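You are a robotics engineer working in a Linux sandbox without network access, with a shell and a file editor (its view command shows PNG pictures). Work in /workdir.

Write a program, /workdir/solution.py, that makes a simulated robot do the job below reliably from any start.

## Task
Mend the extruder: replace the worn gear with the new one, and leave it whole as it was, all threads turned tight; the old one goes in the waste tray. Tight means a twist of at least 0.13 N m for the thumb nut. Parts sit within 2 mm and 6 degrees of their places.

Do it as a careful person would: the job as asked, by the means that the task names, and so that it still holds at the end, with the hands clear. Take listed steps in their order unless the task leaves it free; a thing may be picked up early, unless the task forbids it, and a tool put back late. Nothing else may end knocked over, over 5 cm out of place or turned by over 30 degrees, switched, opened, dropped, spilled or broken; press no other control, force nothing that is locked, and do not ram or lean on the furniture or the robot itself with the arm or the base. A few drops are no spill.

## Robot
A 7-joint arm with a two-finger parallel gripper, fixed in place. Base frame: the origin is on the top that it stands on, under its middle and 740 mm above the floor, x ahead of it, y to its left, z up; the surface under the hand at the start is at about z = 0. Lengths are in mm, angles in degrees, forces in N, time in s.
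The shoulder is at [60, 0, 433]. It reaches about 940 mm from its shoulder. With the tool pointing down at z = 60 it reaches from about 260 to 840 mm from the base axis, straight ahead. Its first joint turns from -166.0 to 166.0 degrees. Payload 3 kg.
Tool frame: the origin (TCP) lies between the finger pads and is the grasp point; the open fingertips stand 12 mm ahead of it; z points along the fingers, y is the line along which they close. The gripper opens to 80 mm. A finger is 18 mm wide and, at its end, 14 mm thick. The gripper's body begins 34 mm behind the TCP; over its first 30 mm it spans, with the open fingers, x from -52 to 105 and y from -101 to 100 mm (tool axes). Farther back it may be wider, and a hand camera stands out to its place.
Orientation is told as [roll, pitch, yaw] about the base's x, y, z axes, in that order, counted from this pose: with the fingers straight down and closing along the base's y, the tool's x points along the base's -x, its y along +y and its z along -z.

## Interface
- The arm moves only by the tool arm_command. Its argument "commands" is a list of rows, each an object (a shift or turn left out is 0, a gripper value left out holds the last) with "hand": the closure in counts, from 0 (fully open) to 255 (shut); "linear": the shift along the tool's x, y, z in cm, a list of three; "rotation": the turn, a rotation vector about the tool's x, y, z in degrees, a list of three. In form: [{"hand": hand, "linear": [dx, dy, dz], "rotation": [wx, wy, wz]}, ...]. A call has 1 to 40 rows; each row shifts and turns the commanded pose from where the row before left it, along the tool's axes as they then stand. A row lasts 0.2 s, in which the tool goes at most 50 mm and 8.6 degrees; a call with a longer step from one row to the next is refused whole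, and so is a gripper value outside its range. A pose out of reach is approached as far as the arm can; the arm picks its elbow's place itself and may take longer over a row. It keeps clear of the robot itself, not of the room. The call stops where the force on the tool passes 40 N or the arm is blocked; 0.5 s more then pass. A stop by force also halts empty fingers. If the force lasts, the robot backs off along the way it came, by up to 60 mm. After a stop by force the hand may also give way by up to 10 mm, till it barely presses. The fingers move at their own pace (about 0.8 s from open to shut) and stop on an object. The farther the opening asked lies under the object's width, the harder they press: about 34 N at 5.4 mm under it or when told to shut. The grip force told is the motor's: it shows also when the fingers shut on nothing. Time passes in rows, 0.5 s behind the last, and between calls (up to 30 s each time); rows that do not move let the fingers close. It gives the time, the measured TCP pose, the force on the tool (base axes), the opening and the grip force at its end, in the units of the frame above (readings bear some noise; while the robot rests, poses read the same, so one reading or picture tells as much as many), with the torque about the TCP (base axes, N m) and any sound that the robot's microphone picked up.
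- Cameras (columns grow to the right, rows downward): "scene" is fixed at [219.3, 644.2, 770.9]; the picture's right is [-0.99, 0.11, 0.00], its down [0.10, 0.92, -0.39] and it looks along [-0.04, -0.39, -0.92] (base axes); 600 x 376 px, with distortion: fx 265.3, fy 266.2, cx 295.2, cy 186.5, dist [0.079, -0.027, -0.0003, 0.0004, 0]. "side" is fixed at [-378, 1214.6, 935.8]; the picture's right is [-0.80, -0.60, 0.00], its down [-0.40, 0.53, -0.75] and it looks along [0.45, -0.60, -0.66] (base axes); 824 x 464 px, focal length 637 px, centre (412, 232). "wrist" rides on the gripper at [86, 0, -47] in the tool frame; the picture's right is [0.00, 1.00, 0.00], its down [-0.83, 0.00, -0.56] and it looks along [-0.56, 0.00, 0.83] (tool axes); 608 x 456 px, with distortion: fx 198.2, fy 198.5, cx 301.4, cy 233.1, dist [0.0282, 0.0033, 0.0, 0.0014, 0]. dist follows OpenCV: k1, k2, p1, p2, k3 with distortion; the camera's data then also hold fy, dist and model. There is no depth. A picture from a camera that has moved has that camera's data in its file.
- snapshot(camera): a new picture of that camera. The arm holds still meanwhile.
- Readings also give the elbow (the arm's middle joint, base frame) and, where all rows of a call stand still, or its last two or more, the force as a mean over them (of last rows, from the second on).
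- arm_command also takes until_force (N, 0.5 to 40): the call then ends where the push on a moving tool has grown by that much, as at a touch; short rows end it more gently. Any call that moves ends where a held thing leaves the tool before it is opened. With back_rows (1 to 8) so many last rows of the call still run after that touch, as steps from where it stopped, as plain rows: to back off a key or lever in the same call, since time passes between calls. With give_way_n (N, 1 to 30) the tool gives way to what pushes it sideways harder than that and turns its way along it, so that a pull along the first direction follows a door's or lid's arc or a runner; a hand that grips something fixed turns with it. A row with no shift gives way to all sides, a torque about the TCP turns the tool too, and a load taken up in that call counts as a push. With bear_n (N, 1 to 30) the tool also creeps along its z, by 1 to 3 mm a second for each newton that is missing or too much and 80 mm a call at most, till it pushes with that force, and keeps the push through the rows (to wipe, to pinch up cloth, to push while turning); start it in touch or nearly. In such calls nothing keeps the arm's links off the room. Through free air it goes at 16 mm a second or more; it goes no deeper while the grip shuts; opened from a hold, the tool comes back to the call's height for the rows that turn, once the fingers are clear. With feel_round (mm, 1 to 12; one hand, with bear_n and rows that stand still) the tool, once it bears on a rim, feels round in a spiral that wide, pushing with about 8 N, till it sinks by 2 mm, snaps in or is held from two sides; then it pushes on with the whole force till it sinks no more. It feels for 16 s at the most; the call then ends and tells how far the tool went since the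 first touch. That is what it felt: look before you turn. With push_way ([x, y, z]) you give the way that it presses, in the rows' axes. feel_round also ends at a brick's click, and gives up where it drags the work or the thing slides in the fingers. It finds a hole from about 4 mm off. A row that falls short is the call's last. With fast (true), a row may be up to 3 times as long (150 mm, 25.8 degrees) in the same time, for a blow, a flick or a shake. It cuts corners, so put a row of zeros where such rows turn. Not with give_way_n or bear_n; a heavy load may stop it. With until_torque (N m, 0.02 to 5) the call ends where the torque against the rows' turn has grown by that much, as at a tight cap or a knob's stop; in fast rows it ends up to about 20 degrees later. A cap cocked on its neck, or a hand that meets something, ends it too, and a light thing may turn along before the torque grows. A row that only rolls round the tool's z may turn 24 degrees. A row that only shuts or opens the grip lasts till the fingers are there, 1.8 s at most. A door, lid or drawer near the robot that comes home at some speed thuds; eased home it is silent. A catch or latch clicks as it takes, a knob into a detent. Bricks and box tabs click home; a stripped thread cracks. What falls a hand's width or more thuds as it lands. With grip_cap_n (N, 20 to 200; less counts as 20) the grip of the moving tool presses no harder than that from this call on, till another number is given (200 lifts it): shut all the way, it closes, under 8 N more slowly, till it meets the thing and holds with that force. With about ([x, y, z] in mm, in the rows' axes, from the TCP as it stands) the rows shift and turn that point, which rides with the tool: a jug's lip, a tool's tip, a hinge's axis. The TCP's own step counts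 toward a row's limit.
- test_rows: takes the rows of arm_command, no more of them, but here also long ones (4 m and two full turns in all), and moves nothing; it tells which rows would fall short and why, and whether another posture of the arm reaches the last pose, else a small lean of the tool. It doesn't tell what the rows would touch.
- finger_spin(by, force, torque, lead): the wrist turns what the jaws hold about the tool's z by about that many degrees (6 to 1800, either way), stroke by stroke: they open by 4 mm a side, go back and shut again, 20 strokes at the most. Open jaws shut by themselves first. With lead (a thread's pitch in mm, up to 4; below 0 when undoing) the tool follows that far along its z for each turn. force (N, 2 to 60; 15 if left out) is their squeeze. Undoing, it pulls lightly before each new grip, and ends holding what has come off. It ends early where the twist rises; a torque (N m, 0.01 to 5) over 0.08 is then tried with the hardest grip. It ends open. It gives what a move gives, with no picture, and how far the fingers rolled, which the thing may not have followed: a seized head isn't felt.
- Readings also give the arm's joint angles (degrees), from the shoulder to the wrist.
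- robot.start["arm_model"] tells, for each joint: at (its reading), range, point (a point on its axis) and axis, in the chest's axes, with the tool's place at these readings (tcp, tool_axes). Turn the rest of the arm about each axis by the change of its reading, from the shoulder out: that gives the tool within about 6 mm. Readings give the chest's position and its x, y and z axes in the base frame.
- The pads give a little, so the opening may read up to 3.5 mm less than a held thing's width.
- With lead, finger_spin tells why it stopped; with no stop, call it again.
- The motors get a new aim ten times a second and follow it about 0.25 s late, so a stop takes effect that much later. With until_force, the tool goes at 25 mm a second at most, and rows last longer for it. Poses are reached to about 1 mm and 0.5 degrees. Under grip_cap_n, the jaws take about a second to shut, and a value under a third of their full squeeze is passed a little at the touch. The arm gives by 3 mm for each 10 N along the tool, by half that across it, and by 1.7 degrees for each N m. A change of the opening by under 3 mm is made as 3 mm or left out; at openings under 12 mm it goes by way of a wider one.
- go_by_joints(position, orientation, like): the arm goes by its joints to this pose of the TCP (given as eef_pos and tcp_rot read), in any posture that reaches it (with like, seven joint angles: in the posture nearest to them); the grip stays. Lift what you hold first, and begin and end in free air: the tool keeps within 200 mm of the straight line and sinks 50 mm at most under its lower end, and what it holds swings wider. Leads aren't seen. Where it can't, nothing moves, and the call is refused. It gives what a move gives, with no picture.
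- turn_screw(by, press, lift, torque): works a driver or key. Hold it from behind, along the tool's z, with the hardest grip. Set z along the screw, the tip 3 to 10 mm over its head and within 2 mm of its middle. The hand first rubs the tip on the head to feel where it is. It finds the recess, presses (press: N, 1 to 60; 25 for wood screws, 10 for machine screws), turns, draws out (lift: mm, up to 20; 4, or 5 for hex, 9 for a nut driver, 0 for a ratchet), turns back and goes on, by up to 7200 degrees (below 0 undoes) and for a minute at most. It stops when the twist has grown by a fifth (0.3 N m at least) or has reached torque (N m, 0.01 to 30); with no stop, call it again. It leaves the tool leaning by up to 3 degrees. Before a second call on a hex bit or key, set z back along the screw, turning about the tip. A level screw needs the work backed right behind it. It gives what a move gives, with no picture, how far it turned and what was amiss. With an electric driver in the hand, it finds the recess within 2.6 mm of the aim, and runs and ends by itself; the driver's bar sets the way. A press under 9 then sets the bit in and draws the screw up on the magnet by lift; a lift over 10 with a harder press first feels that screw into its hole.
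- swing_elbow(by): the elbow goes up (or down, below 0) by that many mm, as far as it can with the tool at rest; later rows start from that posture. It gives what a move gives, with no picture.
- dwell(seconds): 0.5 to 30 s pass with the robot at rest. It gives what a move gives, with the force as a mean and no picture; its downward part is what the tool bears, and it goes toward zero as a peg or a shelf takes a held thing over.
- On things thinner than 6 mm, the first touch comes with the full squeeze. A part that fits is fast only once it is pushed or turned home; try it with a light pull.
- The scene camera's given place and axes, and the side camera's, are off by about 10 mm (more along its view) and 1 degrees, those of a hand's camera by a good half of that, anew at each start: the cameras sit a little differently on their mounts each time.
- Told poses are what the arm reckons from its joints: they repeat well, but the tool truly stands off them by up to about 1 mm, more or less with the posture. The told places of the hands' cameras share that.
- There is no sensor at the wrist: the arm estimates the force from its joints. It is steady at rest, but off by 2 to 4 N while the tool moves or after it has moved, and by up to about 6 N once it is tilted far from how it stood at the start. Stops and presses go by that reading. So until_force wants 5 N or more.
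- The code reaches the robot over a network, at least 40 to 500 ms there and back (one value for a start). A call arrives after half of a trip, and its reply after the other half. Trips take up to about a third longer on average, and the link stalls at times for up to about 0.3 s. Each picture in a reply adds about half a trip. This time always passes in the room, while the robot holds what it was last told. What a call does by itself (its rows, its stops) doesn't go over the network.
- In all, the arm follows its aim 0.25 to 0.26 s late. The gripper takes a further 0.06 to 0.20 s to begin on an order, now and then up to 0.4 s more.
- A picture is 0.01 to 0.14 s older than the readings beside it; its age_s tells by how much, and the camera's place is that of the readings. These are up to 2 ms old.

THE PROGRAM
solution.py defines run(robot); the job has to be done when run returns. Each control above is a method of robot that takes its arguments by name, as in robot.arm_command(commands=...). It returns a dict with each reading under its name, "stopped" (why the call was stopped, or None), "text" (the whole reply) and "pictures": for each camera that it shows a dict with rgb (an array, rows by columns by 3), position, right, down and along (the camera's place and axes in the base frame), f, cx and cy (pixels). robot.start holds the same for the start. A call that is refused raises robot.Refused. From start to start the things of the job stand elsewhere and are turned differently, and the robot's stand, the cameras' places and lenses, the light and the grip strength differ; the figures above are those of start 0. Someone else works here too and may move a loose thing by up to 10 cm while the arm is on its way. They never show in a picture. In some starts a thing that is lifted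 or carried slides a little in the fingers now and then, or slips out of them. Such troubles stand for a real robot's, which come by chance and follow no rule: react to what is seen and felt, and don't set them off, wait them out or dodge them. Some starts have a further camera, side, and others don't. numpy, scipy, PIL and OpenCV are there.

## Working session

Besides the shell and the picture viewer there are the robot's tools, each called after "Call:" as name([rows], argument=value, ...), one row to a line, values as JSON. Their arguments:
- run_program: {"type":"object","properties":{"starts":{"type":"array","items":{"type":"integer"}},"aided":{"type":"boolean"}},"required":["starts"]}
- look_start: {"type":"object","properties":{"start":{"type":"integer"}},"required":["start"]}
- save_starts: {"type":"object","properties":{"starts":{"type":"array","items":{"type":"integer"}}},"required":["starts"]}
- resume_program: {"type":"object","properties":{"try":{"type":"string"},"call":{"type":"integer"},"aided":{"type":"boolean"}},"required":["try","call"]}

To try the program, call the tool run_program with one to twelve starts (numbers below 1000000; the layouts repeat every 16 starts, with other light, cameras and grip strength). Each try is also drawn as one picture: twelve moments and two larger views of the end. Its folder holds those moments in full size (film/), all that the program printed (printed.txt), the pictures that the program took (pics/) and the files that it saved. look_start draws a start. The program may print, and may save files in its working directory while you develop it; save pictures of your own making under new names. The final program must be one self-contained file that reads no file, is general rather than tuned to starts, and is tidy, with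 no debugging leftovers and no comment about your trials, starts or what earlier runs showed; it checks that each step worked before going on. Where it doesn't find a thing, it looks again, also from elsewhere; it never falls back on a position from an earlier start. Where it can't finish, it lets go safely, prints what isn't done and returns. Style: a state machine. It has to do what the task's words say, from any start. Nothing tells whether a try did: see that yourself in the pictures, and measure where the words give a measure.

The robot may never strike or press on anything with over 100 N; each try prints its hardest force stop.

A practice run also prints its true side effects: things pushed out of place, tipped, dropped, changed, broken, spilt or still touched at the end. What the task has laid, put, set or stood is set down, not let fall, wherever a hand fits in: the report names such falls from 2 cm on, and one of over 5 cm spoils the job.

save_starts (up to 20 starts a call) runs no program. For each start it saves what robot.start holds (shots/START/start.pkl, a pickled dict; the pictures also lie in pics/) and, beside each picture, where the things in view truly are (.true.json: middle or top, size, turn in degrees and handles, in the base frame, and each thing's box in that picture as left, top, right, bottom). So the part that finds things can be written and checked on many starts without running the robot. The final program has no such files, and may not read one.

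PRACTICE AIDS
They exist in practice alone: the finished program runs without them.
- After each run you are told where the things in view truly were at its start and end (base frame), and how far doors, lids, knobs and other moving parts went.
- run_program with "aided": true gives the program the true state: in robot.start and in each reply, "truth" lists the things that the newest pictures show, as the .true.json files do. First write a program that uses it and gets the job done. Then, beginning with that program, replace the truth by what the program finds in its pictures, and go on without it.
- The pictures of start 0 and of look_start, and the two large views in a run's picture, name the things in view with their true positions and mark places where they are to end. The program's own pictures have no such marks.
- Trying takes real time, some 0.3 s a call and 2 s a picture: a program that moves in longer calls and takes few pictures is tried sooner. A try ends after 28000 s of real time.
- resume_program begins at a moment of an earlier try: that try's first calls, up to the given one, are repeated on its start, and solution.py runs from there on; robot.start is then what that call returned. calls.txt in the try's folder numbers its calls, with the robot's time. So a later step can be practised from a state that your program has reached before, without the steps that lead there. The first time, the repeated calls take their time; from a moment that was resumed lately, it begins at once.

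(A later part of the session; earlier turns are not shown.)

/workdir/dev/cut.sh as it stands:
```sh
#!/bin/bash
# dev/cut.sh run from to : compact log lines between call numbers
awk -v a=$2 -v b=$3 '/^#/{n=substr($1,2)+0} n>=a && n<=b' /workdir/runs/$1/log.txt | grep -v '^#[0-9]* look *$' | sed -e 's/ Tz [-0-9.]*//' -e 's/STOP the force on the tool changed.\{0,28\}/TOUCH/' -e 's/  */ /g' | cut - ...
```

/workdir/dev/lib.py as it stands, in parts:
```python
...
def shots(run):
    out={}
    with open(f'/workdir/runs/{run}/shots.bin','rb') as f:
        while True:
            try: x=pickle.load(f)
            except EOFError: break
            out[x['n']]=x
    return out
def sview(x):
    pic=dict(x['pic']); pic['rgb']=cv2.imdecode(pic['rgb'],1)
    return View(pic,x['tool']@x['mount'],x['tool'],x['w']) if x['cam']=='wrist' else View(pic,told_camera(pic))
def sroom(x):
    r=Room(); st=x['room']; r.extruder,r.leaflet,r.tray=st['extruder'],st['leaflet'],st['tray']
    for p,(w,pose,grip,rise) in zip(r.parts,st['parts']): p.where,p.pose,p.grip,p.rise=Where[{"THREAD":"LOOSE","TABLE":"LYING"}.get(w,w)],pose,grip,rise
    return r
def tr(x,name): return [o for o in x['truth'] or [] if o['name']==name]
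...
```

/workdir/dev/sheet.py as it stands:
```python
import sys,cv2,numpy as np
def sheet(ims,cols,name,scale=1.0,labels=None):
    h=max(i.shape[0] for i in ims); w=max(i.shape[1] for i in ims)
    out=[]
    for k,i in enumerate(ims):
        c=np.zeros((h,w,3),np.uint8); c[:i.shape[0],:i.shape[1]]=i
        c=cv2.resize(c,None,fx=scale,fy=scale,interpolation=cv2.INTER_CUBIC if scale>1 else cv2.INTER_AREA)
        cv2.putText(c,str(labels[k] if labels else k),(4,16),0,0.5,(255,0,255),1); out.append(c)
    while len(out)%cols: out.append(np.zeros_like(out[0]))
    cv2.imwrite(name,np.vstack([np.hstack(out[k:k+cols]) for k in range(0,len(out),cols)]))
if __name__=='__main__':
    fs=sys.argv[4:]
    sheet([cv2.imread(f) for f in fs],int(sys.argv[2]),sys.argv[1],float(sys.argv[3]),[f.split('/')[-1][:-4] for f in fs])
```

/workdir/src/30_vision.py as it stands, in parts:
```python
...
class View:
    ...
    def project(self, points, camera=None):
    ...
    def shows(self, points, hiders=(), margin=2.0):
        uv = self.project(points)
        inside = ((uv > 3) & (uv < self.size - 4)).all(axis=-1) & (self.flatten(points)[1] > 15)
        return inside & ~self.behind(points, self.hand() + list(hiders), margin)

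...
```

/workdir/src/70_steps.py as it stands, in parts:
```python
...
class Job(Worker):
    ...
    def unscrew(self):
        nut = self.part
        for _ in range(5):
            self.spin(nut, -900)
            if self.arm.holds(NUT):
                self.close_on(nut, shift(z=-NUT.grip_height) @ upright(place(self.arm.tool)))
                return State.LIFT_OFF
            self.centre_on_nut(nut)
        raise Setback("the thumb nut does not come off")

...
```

```bash
cd /workdir && L=runs/017_start9/log.txt; bash dev/cut.sh 017_start9 321 326 220 | grep "^#"; for s in 9 14 8; do echo "-- $s"; grep "^#[0-9]* fin\|twist \[\|== PUSH_HOME thumb\|== TIGHTEN\|nut\[(2[38].,[45]..,10\|nut\[(13.,[45]..,10" runs/017_start$s/log.txt | awk '/PUSH_HOME/{c=1} c' | sed -e 's/^#\([0-9]*\) fin.*rolled.: \([-0-9.]*\).*nut\[\(.*\)\].*/SPIN\2 \3/' -e 's/^#[0-9]* arm.*nut\[(\([0-9]*,[0-9]*,\)\(.*\))\].*/\2/' -e 's/== //' -e 's/ thumb nut//' | cut -c1-50 | tr '\n' ' '; echo; done
```

```text
#321 arm 6 15 t1295 p 37.4 472.6 63.1 r 0.0 0.1 90.1 F -0.7 0.4 1.6 w 24.6 35.7 knob[(38,471,60,-105,180)]
#323 arm 12 7.0 t1298 p 37.2 472.7 20.7 r 0.0 0.1 90.6 F -1.4 -0.9 2.3 w 24.6 35.9 knob[(38,471,17,-105,180)]
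#324 arm 20 7.0 t1301 p 37.0 472.9 12.0 r 0.0 0.1 90.0 F -1.3 -0.8 2.2 w 24.6 35.6 STOP stopped in row 10: the force on the tool passed its limit at knob[(37,471,9,-105,180)]
#325 arm 3 t1303 p 37.0 472.9 12.0 r 0.0 0.1 90.1 F -1.3 -0.8 2.2 w 46.6 0.1 
#326 arm 5 t1305 p 37.1 472.7 70.0 r 0.0 0.1 90.1 F -0.1 -0.1 2.5 w 46.6 0.0 
-- 9
PUSH_HOME 108,89,0 SPIN900.0 (233,409,106,-93,0) SPIN900.0 (233,408,103,86,0)] extruder[(228,474,53 SPIN390.0 (233,408,102,70,0) TIGHTEN 102,67,0 102,63,0 102,60,0 102,57,0 102,54,0     twist [0.   0.12 0.3  0.29 0.24 0.34] PUSH_HOME 109,85,0 SPIN900.0 (233,540,106,-89,0) SPIN900.0 (233,540,104,91,0) SPIN514.0 (232,540,102,-78,0)] extruder[(227,474,5 TIGHTEN 102,-81,0     twist [0.   0.32] 
-- 14
PUSH_HOME 108,92,0 SPIN900.0 (134,409,106,-89,0) SPIN900.0 (134,408,103,90,0)] extruder[(129,474,53 SPIN369.0 (134,408,102,66,0) TIGHTEN 102,65,0 102,63,0 102,60,0 102,57,0 102,54,0     twist [0.   0.02 0.26 0.28 0.26 0.45] PUSH_HOME 109,65,0 SPIN900.0 (133,540,106,-111,0)] extruder[(128,474, SPIN900.0 (133,540,104,68,0) SPIN375.0 (133,540,102,38,0),(133,408,102,54,0) TIGHTEN 102,54,0 102,36,0 102,33,0 102,30,0 102,27,0 102,24,0     twist [0.   0.15 0.14 0.14 0.2  0.44] 102,24,0),(133,408,102,54,0)] knob[(133,459,105,-9 
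-- 8
PUSH_HOME 108,91,0 SPIN900.0 (283,409,106,-90,0) SPIN900.0 (283,408,103,90,0)] extruder[(278,474,53 SPIN390.0 (282,408,102,73,0)] extruder[(277,474,53 TIGHTEN 102,69,0 102,65,0 102,61,0 102,58,0 102,56,0 102,55,0 102,54,0     twist [ 0.    0.24  0.19  0.23  0.29  0.17  0. PUSH_HOME 108,86,0 SPIN900.0 (282,540,106,-95,0) SPIN900.0 (282,540,103,83,0),(282,408,102,55,0) SPIN359.0 (282,540,102,55,0) TIGHTEN 102,54,0 102,52,0 102,50,0 102,49,0     twist [ 0.   -0.07  0.   -0.02  0.13  0.12  0. SPIN1.0 (282,541,102,49,0),(282,409,102,55,0)] ext TIGHTEN 102,49,0 102,48,0     twist [0.   0.22 0.21 0.28 0.24 0.23 0.32] 
```

```bash
cd /workdir && grep -B9 "not seen in its seat" runs/017_start14/log.txt | grep -v '^#[0-9]* look *$' | sed -e 's/STOP stopped in row \([0-9]*\): the force on the tool changed by as much/TOUCH\1/' | cut -c1-200; echo; grep -B19 -A16 "is stuck" runs/017_start4/log.txt | grep -v '^#[0-9]* look *$\|^==' | sed -e 's/STOP stopped in row \([0-9]*\): the force on the tool changed by as much/TOUCH\1/' -e 's/ Tz [-0-9.]*//' | uniq | cut -c1-220; grep -B3 -A7 "slipped" runs/017_start4/log.txt | grep "left the\|spot\|axis\|^#.*cover" | cut -c1-220; cd dev; cat > t16.py <<'E'
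from lib import *
S=shots('017_start9'); ims=[]
for k,x in S.items():
    r=sroom(x); o=tr(x,'feed knob')
    if o and o[0].get('tilt',0)>90 and len(ims)<6 and (k<30 or 250<k<262):
        v=sview(x); u=v.project(np.array(o[0]['centre'])).astype(int); im=np.clip(v.rgb[...,::-1]*170,0,255).astype(np.uint8)
        if v.shows(np.array(o[0]['centre'],float),margin=-20): ims.append(cv2.resize(im[max(u[1]-45,0):u[1]+45,u[0]-45:u[0]+45],(250,250),interpolation=cv2.INTER_CUBIC))
sheet(ims,6,'/workdir/v/a.png',1)
E
python3 t16.py
```

```text
#250 arm 3 10 4 t1072 p 133.6 458.6 110.8 r 0.1 0.2 90.4 F -0.5 -1.6 4.2 Tz 0.16 w 25.0 39.3 STOP stopped in row 3: it sank and bears again, or is held from t {'the tool went since the first touch': [
    rise 1.2
    rise 1.2
    rise 1.2
#251 arm 3 t1074 p 133.6 458.6 110.9 r 0.1 0.2 90.4 F -0.3 -0.4 -0.3 Tz 0.15 w 47.2 0.0   
#252 arm 5 t1076 p 133.7 458.4 149.3 r 0.1 0.2 90.4 F -1.6 -0.7 -0.6 Tz 0.23 w 47.2 0.0   
    track [133.77 474.18  -0.03] -89.9 0.81
    on axis feed knob 1.7296431027801304 0.99
!! the feed knob is not seen in its seat

    rise 7.0
#156 arm 5 7.0 t616 p 283.0 541.6 98.0 r 0.4 -0.6 84.0 F 0.1 -1.2 -1.2 w 24.1 36.9   new[(283,542,77,-21,0)]
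#157 arm 4 7.0 t618 p 283.5 541.7 98.4 r 0.3 -0.7 79.4 F 1.3 -1.1 -1.9 w 24.1 37.1   new[(284,542,78,-26,0)]
    rise 9.9
#158 arm 12 7.0 t620 p 283.7 541.9 97.1 r 0.2 -0.7 79.6 F 1.0 -1.2 -0.9 w 24.1 37.5 TOUCH4 a  new[(284,542,76,-26,0)]
    rise 8.6
#159 arm 5 7.0 t621 p 283.7 541.6 98.8 r 0.4 -0.6 79.2 F 0.3 -1.5 -6.2 w 24.1 36.5   new[(284,542,78,-26,1)]
#160 arm 5 7.0 t623 p 283.0 542.2 101.3 r 0.5 -0.5 87.9 F -1.4 -1.9 2.9 w 24.1 37.0   new[(283,542,81,-19,1)]
    rise 12.8
#161 arm 14 7.0 t624 p 282.9 542.4 99.9 r 0.6 -0.6 87.9 F -0.1 -0.6 1.2 w 24.1 36.8 TOUCH5 a  new[(283,542,79,-19,1)]
    rise 11.4
#162 arm 5 7.0 t626 p 283.0 541.8 100.5 r 0.4 -0.9 88.5 F -0.2 -2.5 1.3 w 24.1 37.5 TOUCH3 a  new[(283,542,80,-19,1)]
#163 arm 5 7.0 t627 p 283.7 542.3 100.5 r 0.4 -0.9 77.4 F 2.8 0.0 -0.7 w 24.1 37.0   new[(284,542,80,-26,1)]
    rise 12.0
#164 arm 13 7.0 t629 p 283.6 542.4 99.8 r 0.3 -0.8 77.6 F 1.5 -1.0 0.6 w 24.1 37.4 TOUCH4 a  new[(284,542,79,-26,0)]
    rise 11.3
#165 arm 11 12 t630 p 283.7 542.0 101.5 r 0.7 -1.1 76.6 F 1.2 -1.2 0.5 w 24.1 36.9 TOUCH3 a  new[(283,542,81,-26,1)]
#166 arm 4 7.0 t631 p 283.2 542.3 99.2 r 0.3 -0.7 77.2 F 0.7 -1.7 0.9 w 24.1 37.8   new[(283,542,78,-25,0)]
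#167 arm 3 t633 p 282.9 542.3 99.1 r 0.3 -0.7 77.2 F -0.2 -1.6 0.4 w 47.2 0.0   new[(283,542,75,-25,0)]
!! the new gear is stuck
#168 arm 3 t634 p 282.9 542.4 99.1 r 0.3 -0.7 77.2 F -0.2 -1.5 0.4 w 47.2 0.1   
#169 arm 5 t636 p 282.5 542.6 149.4 r 0.3 -0.7 77.2 F -0.5 -1.3 0.1 w 47.2 0.1   
#170 arm 5 t637 p 283.5 543.5 151.0 r -0.2 -0.1 89.7 F 1.3 -0.6 -0.6 w 47.2 0.1   
#171 arm 4 t639 p 282.8 543.1 149.9 r 0.3 0.1 90.2 F 0.9 -2.2 -0.6 w 47.2 0.1   
    track [283.09 524.19  -0.04] -90.4 0.69
    on axis new gear 0.08735050965471203 0.69
#173 arm 15 10 t644 p 283.5 541.4 93.7 r -0.2 0.0 89.7 F -0.1 -0.4 -0.4 w 47.2 0.0   
#174 arm 5 10 t645 p 283.1 542.2 88.7 r -0.1 0.1 89.2 F 0.8 -0.5 0.5 w 47.2 0.2   
#175 arm 3 t647 p 283.2 542.2 88.7 r -0.1 0.1 89.2 F 0.5 -0.7 1.0 w 24.8 36.4   new[(283,542,75,-24,0)]
    grip new gear [-0.03  0.   24.65] lean [ 0.1 -0.1] yaw -172.1 1
    rise 0.1
#87 arm 12 12 t486 p 282.7 524.3 126.2 r -0.1 -0.5 90.1 F -0.5 -1.5 -0.8 Tz -0.31 w 0.0 28.7 STOP stopped in row 10: the held thing left the tool; the command  
    on axis gear cover 0.32354565083349485 0.86
#96 arm 12 12 t501 p 283.2 525.8 126.2 r 0.1 0.3 90.1 F -0.3 -1.0 0.0 Tz -0.27 w 35.1 37.3   cover[(283,525,116,-90,0)]
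#97 arm 4 t503 p 282.9 525.1 150.3 r 0.1 0.3 90.1 F 0.5 -0.4 -0.1 Tz -0.26 w 0.0 26.7 STOP stopped in row 4: the held thing left the tool; the commande  cover[(283,525,91,-90,0)]
    on axis gear cover 0.709756939384647 0.92
```

View /workdir/v/a.png

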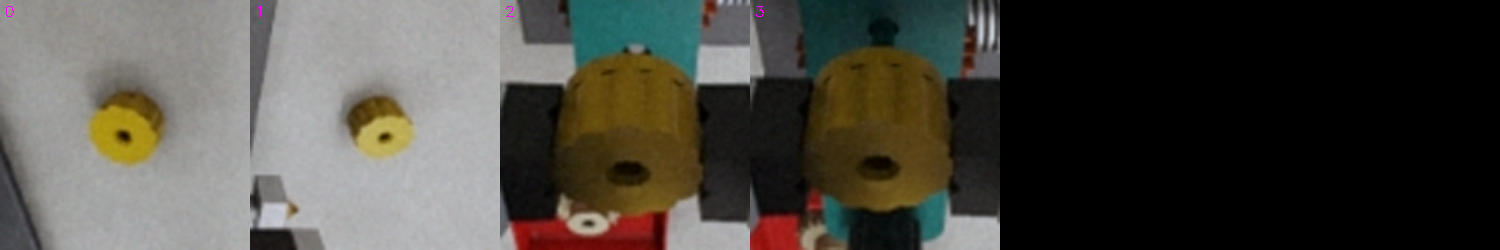

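```bash
cd /workdir; ls; wc -l src/*.py dev/*.py; cat dev/build.sh; cat dev/wrap.py; ls runs | tail -20
```

```text
dev
pics
runs
shots
solution.py
src
start0
v
    92 src/10_geometry.py
    90 src/20_shapes.py
    90 src/25_parts.py
   307 src/30_vision.py
    88 src/35_finding.py
   105 src/40_arm.py
    82 src/50_room.py
   259 src/60_job.py
   373 src/70_steps.py
    59 dev/base.py
    28 dev/col.py
    21 dev/e1.py
    13 dev/e10.py
     7 dev/e11.py
    20 dev/e12.py
    18 dev/e2.py
    16 dev/e3.py
    31 dev/e4.py
    27 dev/e5.py
    20 dev/e6.py
    19 dev/e7.py
    15 dev/e8.py
    20 dev/e9.py
    16 dev/geo.py
    50 dev/lib.py
    13 dev/sheet.py
    13 dev/slides.py
    14 dev/t1.py
    19 dev/t10.py
    13 dev/t11.py
     7 dev/t12.py
    30 dev/t13.py
    13 dev/t14.py
     8 dev/t15.py
     8 dev/t16.py
    13 dev/t17.py
    23 dev/t18.py
    13 dev/t19.py
    63 dev/t2.py
    23 dev/t20.py
     6 dev/t3.py
    14 dev/t4.py
    17 dev/t5.py
    42 dev/t6.py
    18 dev/t7.py
    27 dev/t8.py
    16 dev/t9.py
    52 dev/wrap.py
  2331 total
#!/bin/bash
cd /workdir; cat src/[0-9]*.py dev/wrap.py > solution.py; python3 -c "import ast;ast.parse(open('solution.py').read())"


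# ======================= development wrapper =======================
import pickle, traceback, time
np.set_printoptions(precision=2, suppress=True, linewidth=250)
_STD = {'time_s','eef_pos','tcp_rot','wrist_force','torque','grip_width','finger_force','joint angles','elbow','chest position','chest axes','stopped','text','truth','pictures',"joints allow a turn about the tool's z of",'mean force'}
_log = open('log.txt', 'w', buffering=1)
_G = {}
def note(tag, pose=None, score=None):
    if pose is None: print(tag, file=_log); return
    sc = round(score, 2) if isinstance(score, float) else score
    if tag.startswith(('held', 'grip')):
        r = rotation_vector(DOWN @ pose @ turn(z=-heading(DOWN @ pose)))
        print('   ', tag, place(pose), 'lean', r[:2], 'yaw %.1f' % heading(DOWN @ pose), sc, file=_log)
    else: print('   ', tag, place(pose), '%.1f' % heading(pose), sc, file=_log)
class _Spy:
    def __init__(s, robot):
        s._r = robot; s.start = robot.start; s.Refused = robot.Refused; s.n = 0; s.seen = {}; s.last = robot.start
        s.shots = open('shots.bin', 'wb'); s._truth(robot.start)
    def _truth(s, r):
        out = []; cnt = {}
        for o in r.get('truth') or []:
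            if 'centre' not in o: continue
            k = o['name']; v = (*[int(c) for c in o['centre']], int(o['yaw']), int(o.get('tilt', 0)))
            cnt.setdefault(k, []).append(v)
        for k, vs in cnt.items():
            new = [v for v in vs if v not in s.seen.get(k, [])]
            if new: out.append(f"{k.split()[-1] if k.split()[-1] != 'gear' else k.split()[0]}{new}")
            s.seen[k] = (vs + [v for v in s.seen.get(k, []) if v not in vs])[:2 if k == 'thumb nut' else 1]
        return ' '.join(out).replace(', ', ',')
    def __getattr__(s, name):
        def call(**kw):
            r = getattr(s._r, name)(**kw); s.n += 1
            if name == 'snapshot':
                pic = dict(r['pictures'][kw['camera']]); pic['rgb'] = cv2.imencode('.png', pic['rgb'])[1]
                job = _G['job']; room = job.room
                st = dict(extruder=room.extruder, leaflet=room.leaflet, tray=room.tray, parts=[(p.where.name, p.pose, p.grip, p.rise) for p in room.parts])
                pickle.dump(dict(n=s.n, cam=kw['camera'], pic=pic, tool=job.arm.tool, w=job.arm.opening, mount=job.arm.mount, truth=r.get('truth'), room=st), s.shots); s.shots.flush()
                print(f'#{s.n} look', s._truth(r), file=_log)
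            elif name == 'test_rows':
                print(f'#{s.n} test', {k: v for k, v in r.items() if k not in _STD}, file=_log)
            else:
                a = {k: v for k, v in kw.items() if k != 'commands' and v is not None}
                extra = {k: v for k, v in r.items() if k not in _STD and not k.startswith('stop')}
                print(f'#{s.n}', name[:3], len(kw.get('commands', [])), *a.values(), f"t{r['time_s']:.0f}", 'p', *r['eef_pos'], 'r', *r['tcp_rot'], 'F', *r['wrist_force'], 'Tz', r['torque'][2], 'w', r['grip_width'], r['finger_force'], ('STOP ' + r['stopped'][:60]) if r['stopped'] else '', extra or '', s._truth(r), file=_log)
            return r
        return call
def run(robot):
    job = _G['job'] = Job(_Spy(robot))
    try: job.run()
    except Exception:
        traceback.print_exc(file=_log); print(traceback.format_exc()[-600:])
013_start5
013_start6
014_start6
015_start10
015_start11
015_start12
015_start13
015_start14
015_start15
015_start2
015_start3
015_start6
015_start7
015_start8
015_start9
016_start0
017_start14
017_start4
017_start8
017_start9
```

```bash
cd /workdir; cat src/10_geometry.py src/20_shapes.py src/25_parts.py
```

```text
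import itertools
import math
from collections import Counter
from dataclasses import dataclass
from enum import Enum, auto

import cv2
import numpy as np
from scipy.optimize import least_squares
from scipy.spatial.transform import Rotation


# ---------------------------------------------------------------- poses (4 x 4, mm, degrees)

DOWN = np.diag([-1.0, 1.0, -1.0, 1.0])


def shift(x=0.0, y=0.0, z=0.0):
    pose = np.eye(4)
    pose[:3, 3] = x, y, z
    return pose


def turn(x=0.0, y=0.0, z=0.0):
    pose = np.eye(4)
    pose[:3, :3] = Rotation.from_rotvec([x, y, z], degrees=True).as_matrix()
    return pose


def twist(six):
    return shift(*six[:3]) @ turn(*six[3:])


def inverse(pose):
    return np.linalg.inv(pose)


def apply(pose, points):
    return np.asarray(points, float) @ pose[:3, :3].T + pose[:3, 3]


def place(pose):
    return pose[:3, 3].copy()


def heading(pose):
    """The turn about the vertical, read from the y axis so that it suits tool and part alike."""
    return math.degrees(math.atan2(-pose[0, 1], pose[1, 1]))


def tilt(pose):
    return math.degrees(math.acos(np.clip(pose[2, 2], -1, 1)))


def rotation_vector(pose):
    return Rotation.from_matrix(pose[:3, :3]).as_rotvec(degrees=True)


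def apart(a, b):
    """The level distance between two poses."""
    return length((place(a) - place(b))[:2])


def wrap(angle, period=360.0):
    return (angle + period / 2) % period - period / 2


def azimuth(vector):
    return math.degrees(math.atan2(vector[1], vector[0]))


def upright(point, yaw=0.0):
    return shift(*point) @ turn(z=yaw)


def level(pose):
    """The same place and heading, standing straight on the table."""
    return upright((*place(pose)[:2], 0), heading(pose))


def pointing_down(point, yaw):
    return upright(point, yaw) @ DOWN


def length(vector):
    return float(np.linalg.norm(vector))


def ramp(value, low, high):
    return np.clip((value - low) / (high - low), 0, 1)


# ---------------------------------------------------------------- shapes

def ring(radius, z, x=0.0, y=0.0, count=36):
    angles = np.linspace(0, 2 * math.pi, count, endpoint=False)
    return np.column_stack([x + radius * np.cos(angles), y + radius * np.sin(angles), np.full(count, z)])


def drum(radius, foot, top, x=0.0, y=0.0):
    return np.vstack([ring(radius, foot, x, y), ring(radius, top, x, y)])


def slab(half_x, half_y, foot, top, corner=0.5):
    rounding = drum(corner, foot, top)
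    rounding[:, :2] += np.sign(rounding[:, :2] + 1e-9) * [half_x - corner, half_y - corner]
    return rounding


def box(xs, ys, zs):
    return np.array([[x, y, z] for x in xs for y in ys for z in zs], float)


class Outline:
    """The silhouette of a convex solid of one colour; without a colour it only hides things."""

    def __init__(self, corners, colour=None):
        self.corners, self.colour = corners, colour

    def moved(self, pose):
        return Outline(apply(pose, self.corners), self.colour)


class Rim:
    """The edge of a round mark or hole on a face, seen only from the side that the face is on."""

    def __init__(self, corners, colour, facing=(0, 0, 1)):
        self.corners, self.colour, self.facing = corners, colour, np.array(facing, float)

    def moved(self, pose):
        return Rim(apply(pose, self.corners), self.colour, pose[:3, :3] @ self.facing)


class Marks:
    """Points at which a picture has to show one colour."""

    def __init__(self, corners, colour):
        self.corners, self.colour = np.array(corners, float), colour

    def moved(self, pose):
        return Marks(apply(pose, self.corners), self.colour)


class Block:
    """An obstacle: a box in the frame of a pose."""

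    def __init__(self, xs, ys, zs, pose=np.eye(4)):
        self.spans, self.pose = np.array([xs, ys, zs], float), pose

    def moved(self, pose):
        return Block(*self.spans, pose @ self.pose)

    @property
    def top(self):
        return self.spans[2, 1]

    def bears(self, pose, overhang=5.0):
        """Whether a pose lies over the block."""
        return self.distance([[*place(pose)[:2], self.top]]) <= overhang

    def distance(self, points):
        """To the nearest of the points; below 0 if one is inside."""
        local = apply(inverse(self.pose), points)
        outside = np.maximum(self.spans[:, 0] - local, local - self.spans[:, 1])
        return float((np.linalg.norm(np.maximum(outside, 0), axis=1) + np.minimum(outside.max(axis=1), 0)).min())


def moved(shapes, pose):
    return [shape.moved(pose) for shape in shapes]


def finger_shapes(opening):
    """What the hand hides from its own camera, in the tool frame."""
    inner = opening / 2
    shapes = []
    for side in (-1, 1):
        tip = box((-10, 10), (side * (inner + 0.5), side * (inner + 15)), (-10, 12.5))
        root = box((-13, 13), (side * (inner + 8), side * (inner + 36)), (-45, -40))
        shapes += [Outline(tip), Outline(np.vstack([tip[tip[:, 2] < 0] + [0, side * 3, 0], root]))]
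    return shapes + [Outline(box((-20, 24), (-100, 100), (-70, -43)))]


# ---------------------------------------------------------------- the things of the job

@dataclass(frozen=True)
class Kind:
    """A sort of loose part. Its frame lies in the middle of its foot."""
    name: str
    size: tuple
    shapes: list          # what is fitted to pictures; the last one is its main outline
    cues: list            # the patches that it shows as: colour, height, length and width
    width: float          # across the place where it is gripped
    grip_height: float    # of the TCP over its foot
    entry: float          # over its seat, where it meets its pin or stud
    play: tuple           # how it can shift and turn between the fingers
    period: float = 0.0   # the least turn after which it fits again; 0 for round parts
    toothed: bool = False

    def solid(self):
        """Its rough silhouette."""
        if self.toothed:
            return [Outline(drum(25.5, 0, 11.5)), Outline(drum(13, 11, 22))]
        return [Outline(self.shapes[-1].corners)]


def gear_kind(name, colour, root, tip):
    tooth = np.vstack([box((20.9,), (-root, root), (0, 11.2)), box((tip,), (-0.3, 0.3), (0, 11.2))])
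    shapes = [Outline(apply(turn(z=angle), tooth), colour) for angle in range(0, 360, 15)]
    shapes += [Outline(drum(12.9, 11.2, 21.7), colour), Outline(drum(21.2, 0, 11.2), colour)]
    return Kind(name, (51, 51, 22), shapes, [(colour, 11, 51, 51)], width=25.0, grip_height=24.7, entry=28.5,
                play=(0, 0, 3, 0, 0, 6), period=15.0, toothed=True)


KNOB = Kind("feed knob", (26, 26, 17), [Outline(np.vstack([drum(12.65, 0.3, 14.8), ring(10.65, 16.7)]), "yellow")],
            [("yellow", 8, 26, 26)], width=25.0, grip_height=13.8, entry=10.5, play=(0.2, 0.2, 3, 0, 0, 0))
NUT = Kind("thumb nut", (22, 22, 14), [Rim(ring(4.75, 14), "brass"), Outline(drum(10.7, 1.0, 13.6), "black")],
           [("black", 7, 22, 22), ("brass", 14, 9, 5)], width=21.2, grip_height=13.8, entry=11.5,
           play=(0.2, 0.2, 3, 0, 0, 0))
COVER_HOLES = [Rim(ring(radius, 9, x), "not teal") for x, radius in ((66, 3.5), (16, 3.3), (-18, 4.2), (-66, 3.5))]
COVER = Kind("gear cover", (156, 36, 9), COVER_HOLES + [Outline(slab(78.1, 18.1, 0, 9, corner=8.8), "teal")],
             [("teal", 5, 156, 36)], width=35.0, grip_height=13.8, entry=20.5, play=(3, 0.5, 3, 0.5, 2, 0.5), period=360.0)
WORN_GEAR = gear_kind("worn gear", "beige", root=0.8, tip=24.0)
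NEW_GEAR = gear_kind("new gear", "orange", root=1.3, tip=25.3)

# The extruder's frame lies on the table under the cover's middle, with x toward the knob.
KNOB_SEAT = shift(16, 0, 96)
NUT_SEATS = [shift(66, 0, 95.5), shift(-66, 0, 95.5)]
COVER_SEAT = shift(0, 0, 86.5)
GEAR_SEAT = shift(-18, 0, 64) @ turn(z=7.5)

STUDS = [Outline(drum(radius, foot, 106.4, x), "not teal") for x, radius, foot in ((66, 3, 86.5), (-66, 3, 86.5), (16, 2.5, 77))]
POSTS = [Outline(drum(7.7, 62, 86.3, x), "teal") for x in (66, -66)]
PINION = Outline(drum(12.5, 62, 77, x=16))
HOT_END = Outline(box((-30, -6), (-80, -15), (38, 62)))
BEAM = Outline(slab(77.7, 21.5, 47.5, 60.3, corner=2), "teal")
PLATE = Outline(slab(109.7, 59.8, 1.7, 7.1, corner=1), "shade")
BODY_MARKS = [Marks(box((-72, -50, 36, 50, 72), (-14, 14), (60,)), "teal"),
              Marks(box((-102, -60, 60, 102), (-53, 53), (7,)), "grey"),
              Marks(np.vstack([box((-120, 120), (-50, 0, 50), (0,)), box((-95, 95), (-72, 72), (0,))]), "pale")]
TOP_MARKS = [Marks(box((-76, -48, -34, -4, 38, 48, 76), (-12, 12), (95,)), "teal"),
             Marks(ring(6, 110, x=16, count=6), "yellow"),
             Marks(ring(8, 106, x=66, count=8), "black"), Marks(ring(8, 106, x=-66, count=8), "black")]
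PLATE_BLOCK = Block((-110, 110), (-60, 60), (0, 7.2))
BEAM_BLOCK = Block((-78, 78), (-22, 22), (0, 60.5))
COVER_BLOCK = Block((-78, 78), (-18, 18), (0, 95.5))
BODY_BLOCKS = [PLATE_BLOCK, BEAM_BLOCK, Block((-45, 45), (-26, 26), (0, 47)), Block((-30, -6), (-78, -15), (0, 62)),
               Block((58, 74), (-8, 8), (0, 86.5)), Block((-74, -58), (-8, 8), (0, 86.5)), Block((4, 28), (-12, 12), (0, 77))]
BODY_BLOCKS += [Block((x - 3, x + 3), (-3, 3), (0, top)) for x, top in ((66, 107), (-66, 107), (16, 107), (-18, 93))]

TRAY = [Outline(np.vstack([slab(57.7, 47.6, 0.5, 1, corner=5), slab(59.2, 49.4, 23.2, 24.2, corner=5)]), "red")]
TRAY_FLOOR = Block((-55, 55), (-45, 45), (0, 4))
TRAY_WALLS = ([Block(xs, (-50, 50), (0, 25)) for xs in ((-60, -55), (55, 60))]
              + [Block((-60, 60), ys, (0, 25)) for ys in ((-50, -45), (45, 50))])

# The leaflet's frame lies in the middle of its lower edge; its board leans back toward y.
BOARD = turn(x=63)
LEAFLET = moved([Outline(box((-212, 212), (0, 302), (0,)))], BOARD)
LEAFLET_ICONS = moved([Marks([[-115, 131, 0], [-151, 76, 0], [135, 73, 0]], "yellow")], BOARD)
LEAFLET_MARKS = LEAFLET_ICONS + moved([
    Marks([[-64, 203, 0], [-50, 212, 0], [-37, 203, 0], [-16, 260, 0]], "orange"),
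    Marks(box((95, 155), (66, 80), (0,)), "teal"),
    Marks(box((63, 150, 187), (42, 104), (0,)), "black"),
    Marks([[-80, 65, 0], [5, 35, 0], [30, 56, 0], [-130, 172, 0], [-182, 190, 0]], "dark"),
    Marks([[47, 100, 0], [47, 35, 0], [150, 27, 0], [80, 27, 0], [202, 70, 0], [-120, 100, 0], [-60, 30, 0]], "pale"),
], BOARD)
LEAFLET_BLOCK = Block((-212, 212), (0, 302), (-140, 0), BOARD)

TABLE_TOP = Block((-2000, 2000), (-2000, 2000), (-50, 0))
ROBOT_STAND = Block((-215, 150), (-135, 218), (0, 100))
SHOULDER = np.array([60.0, 0.0, 0.0])
```

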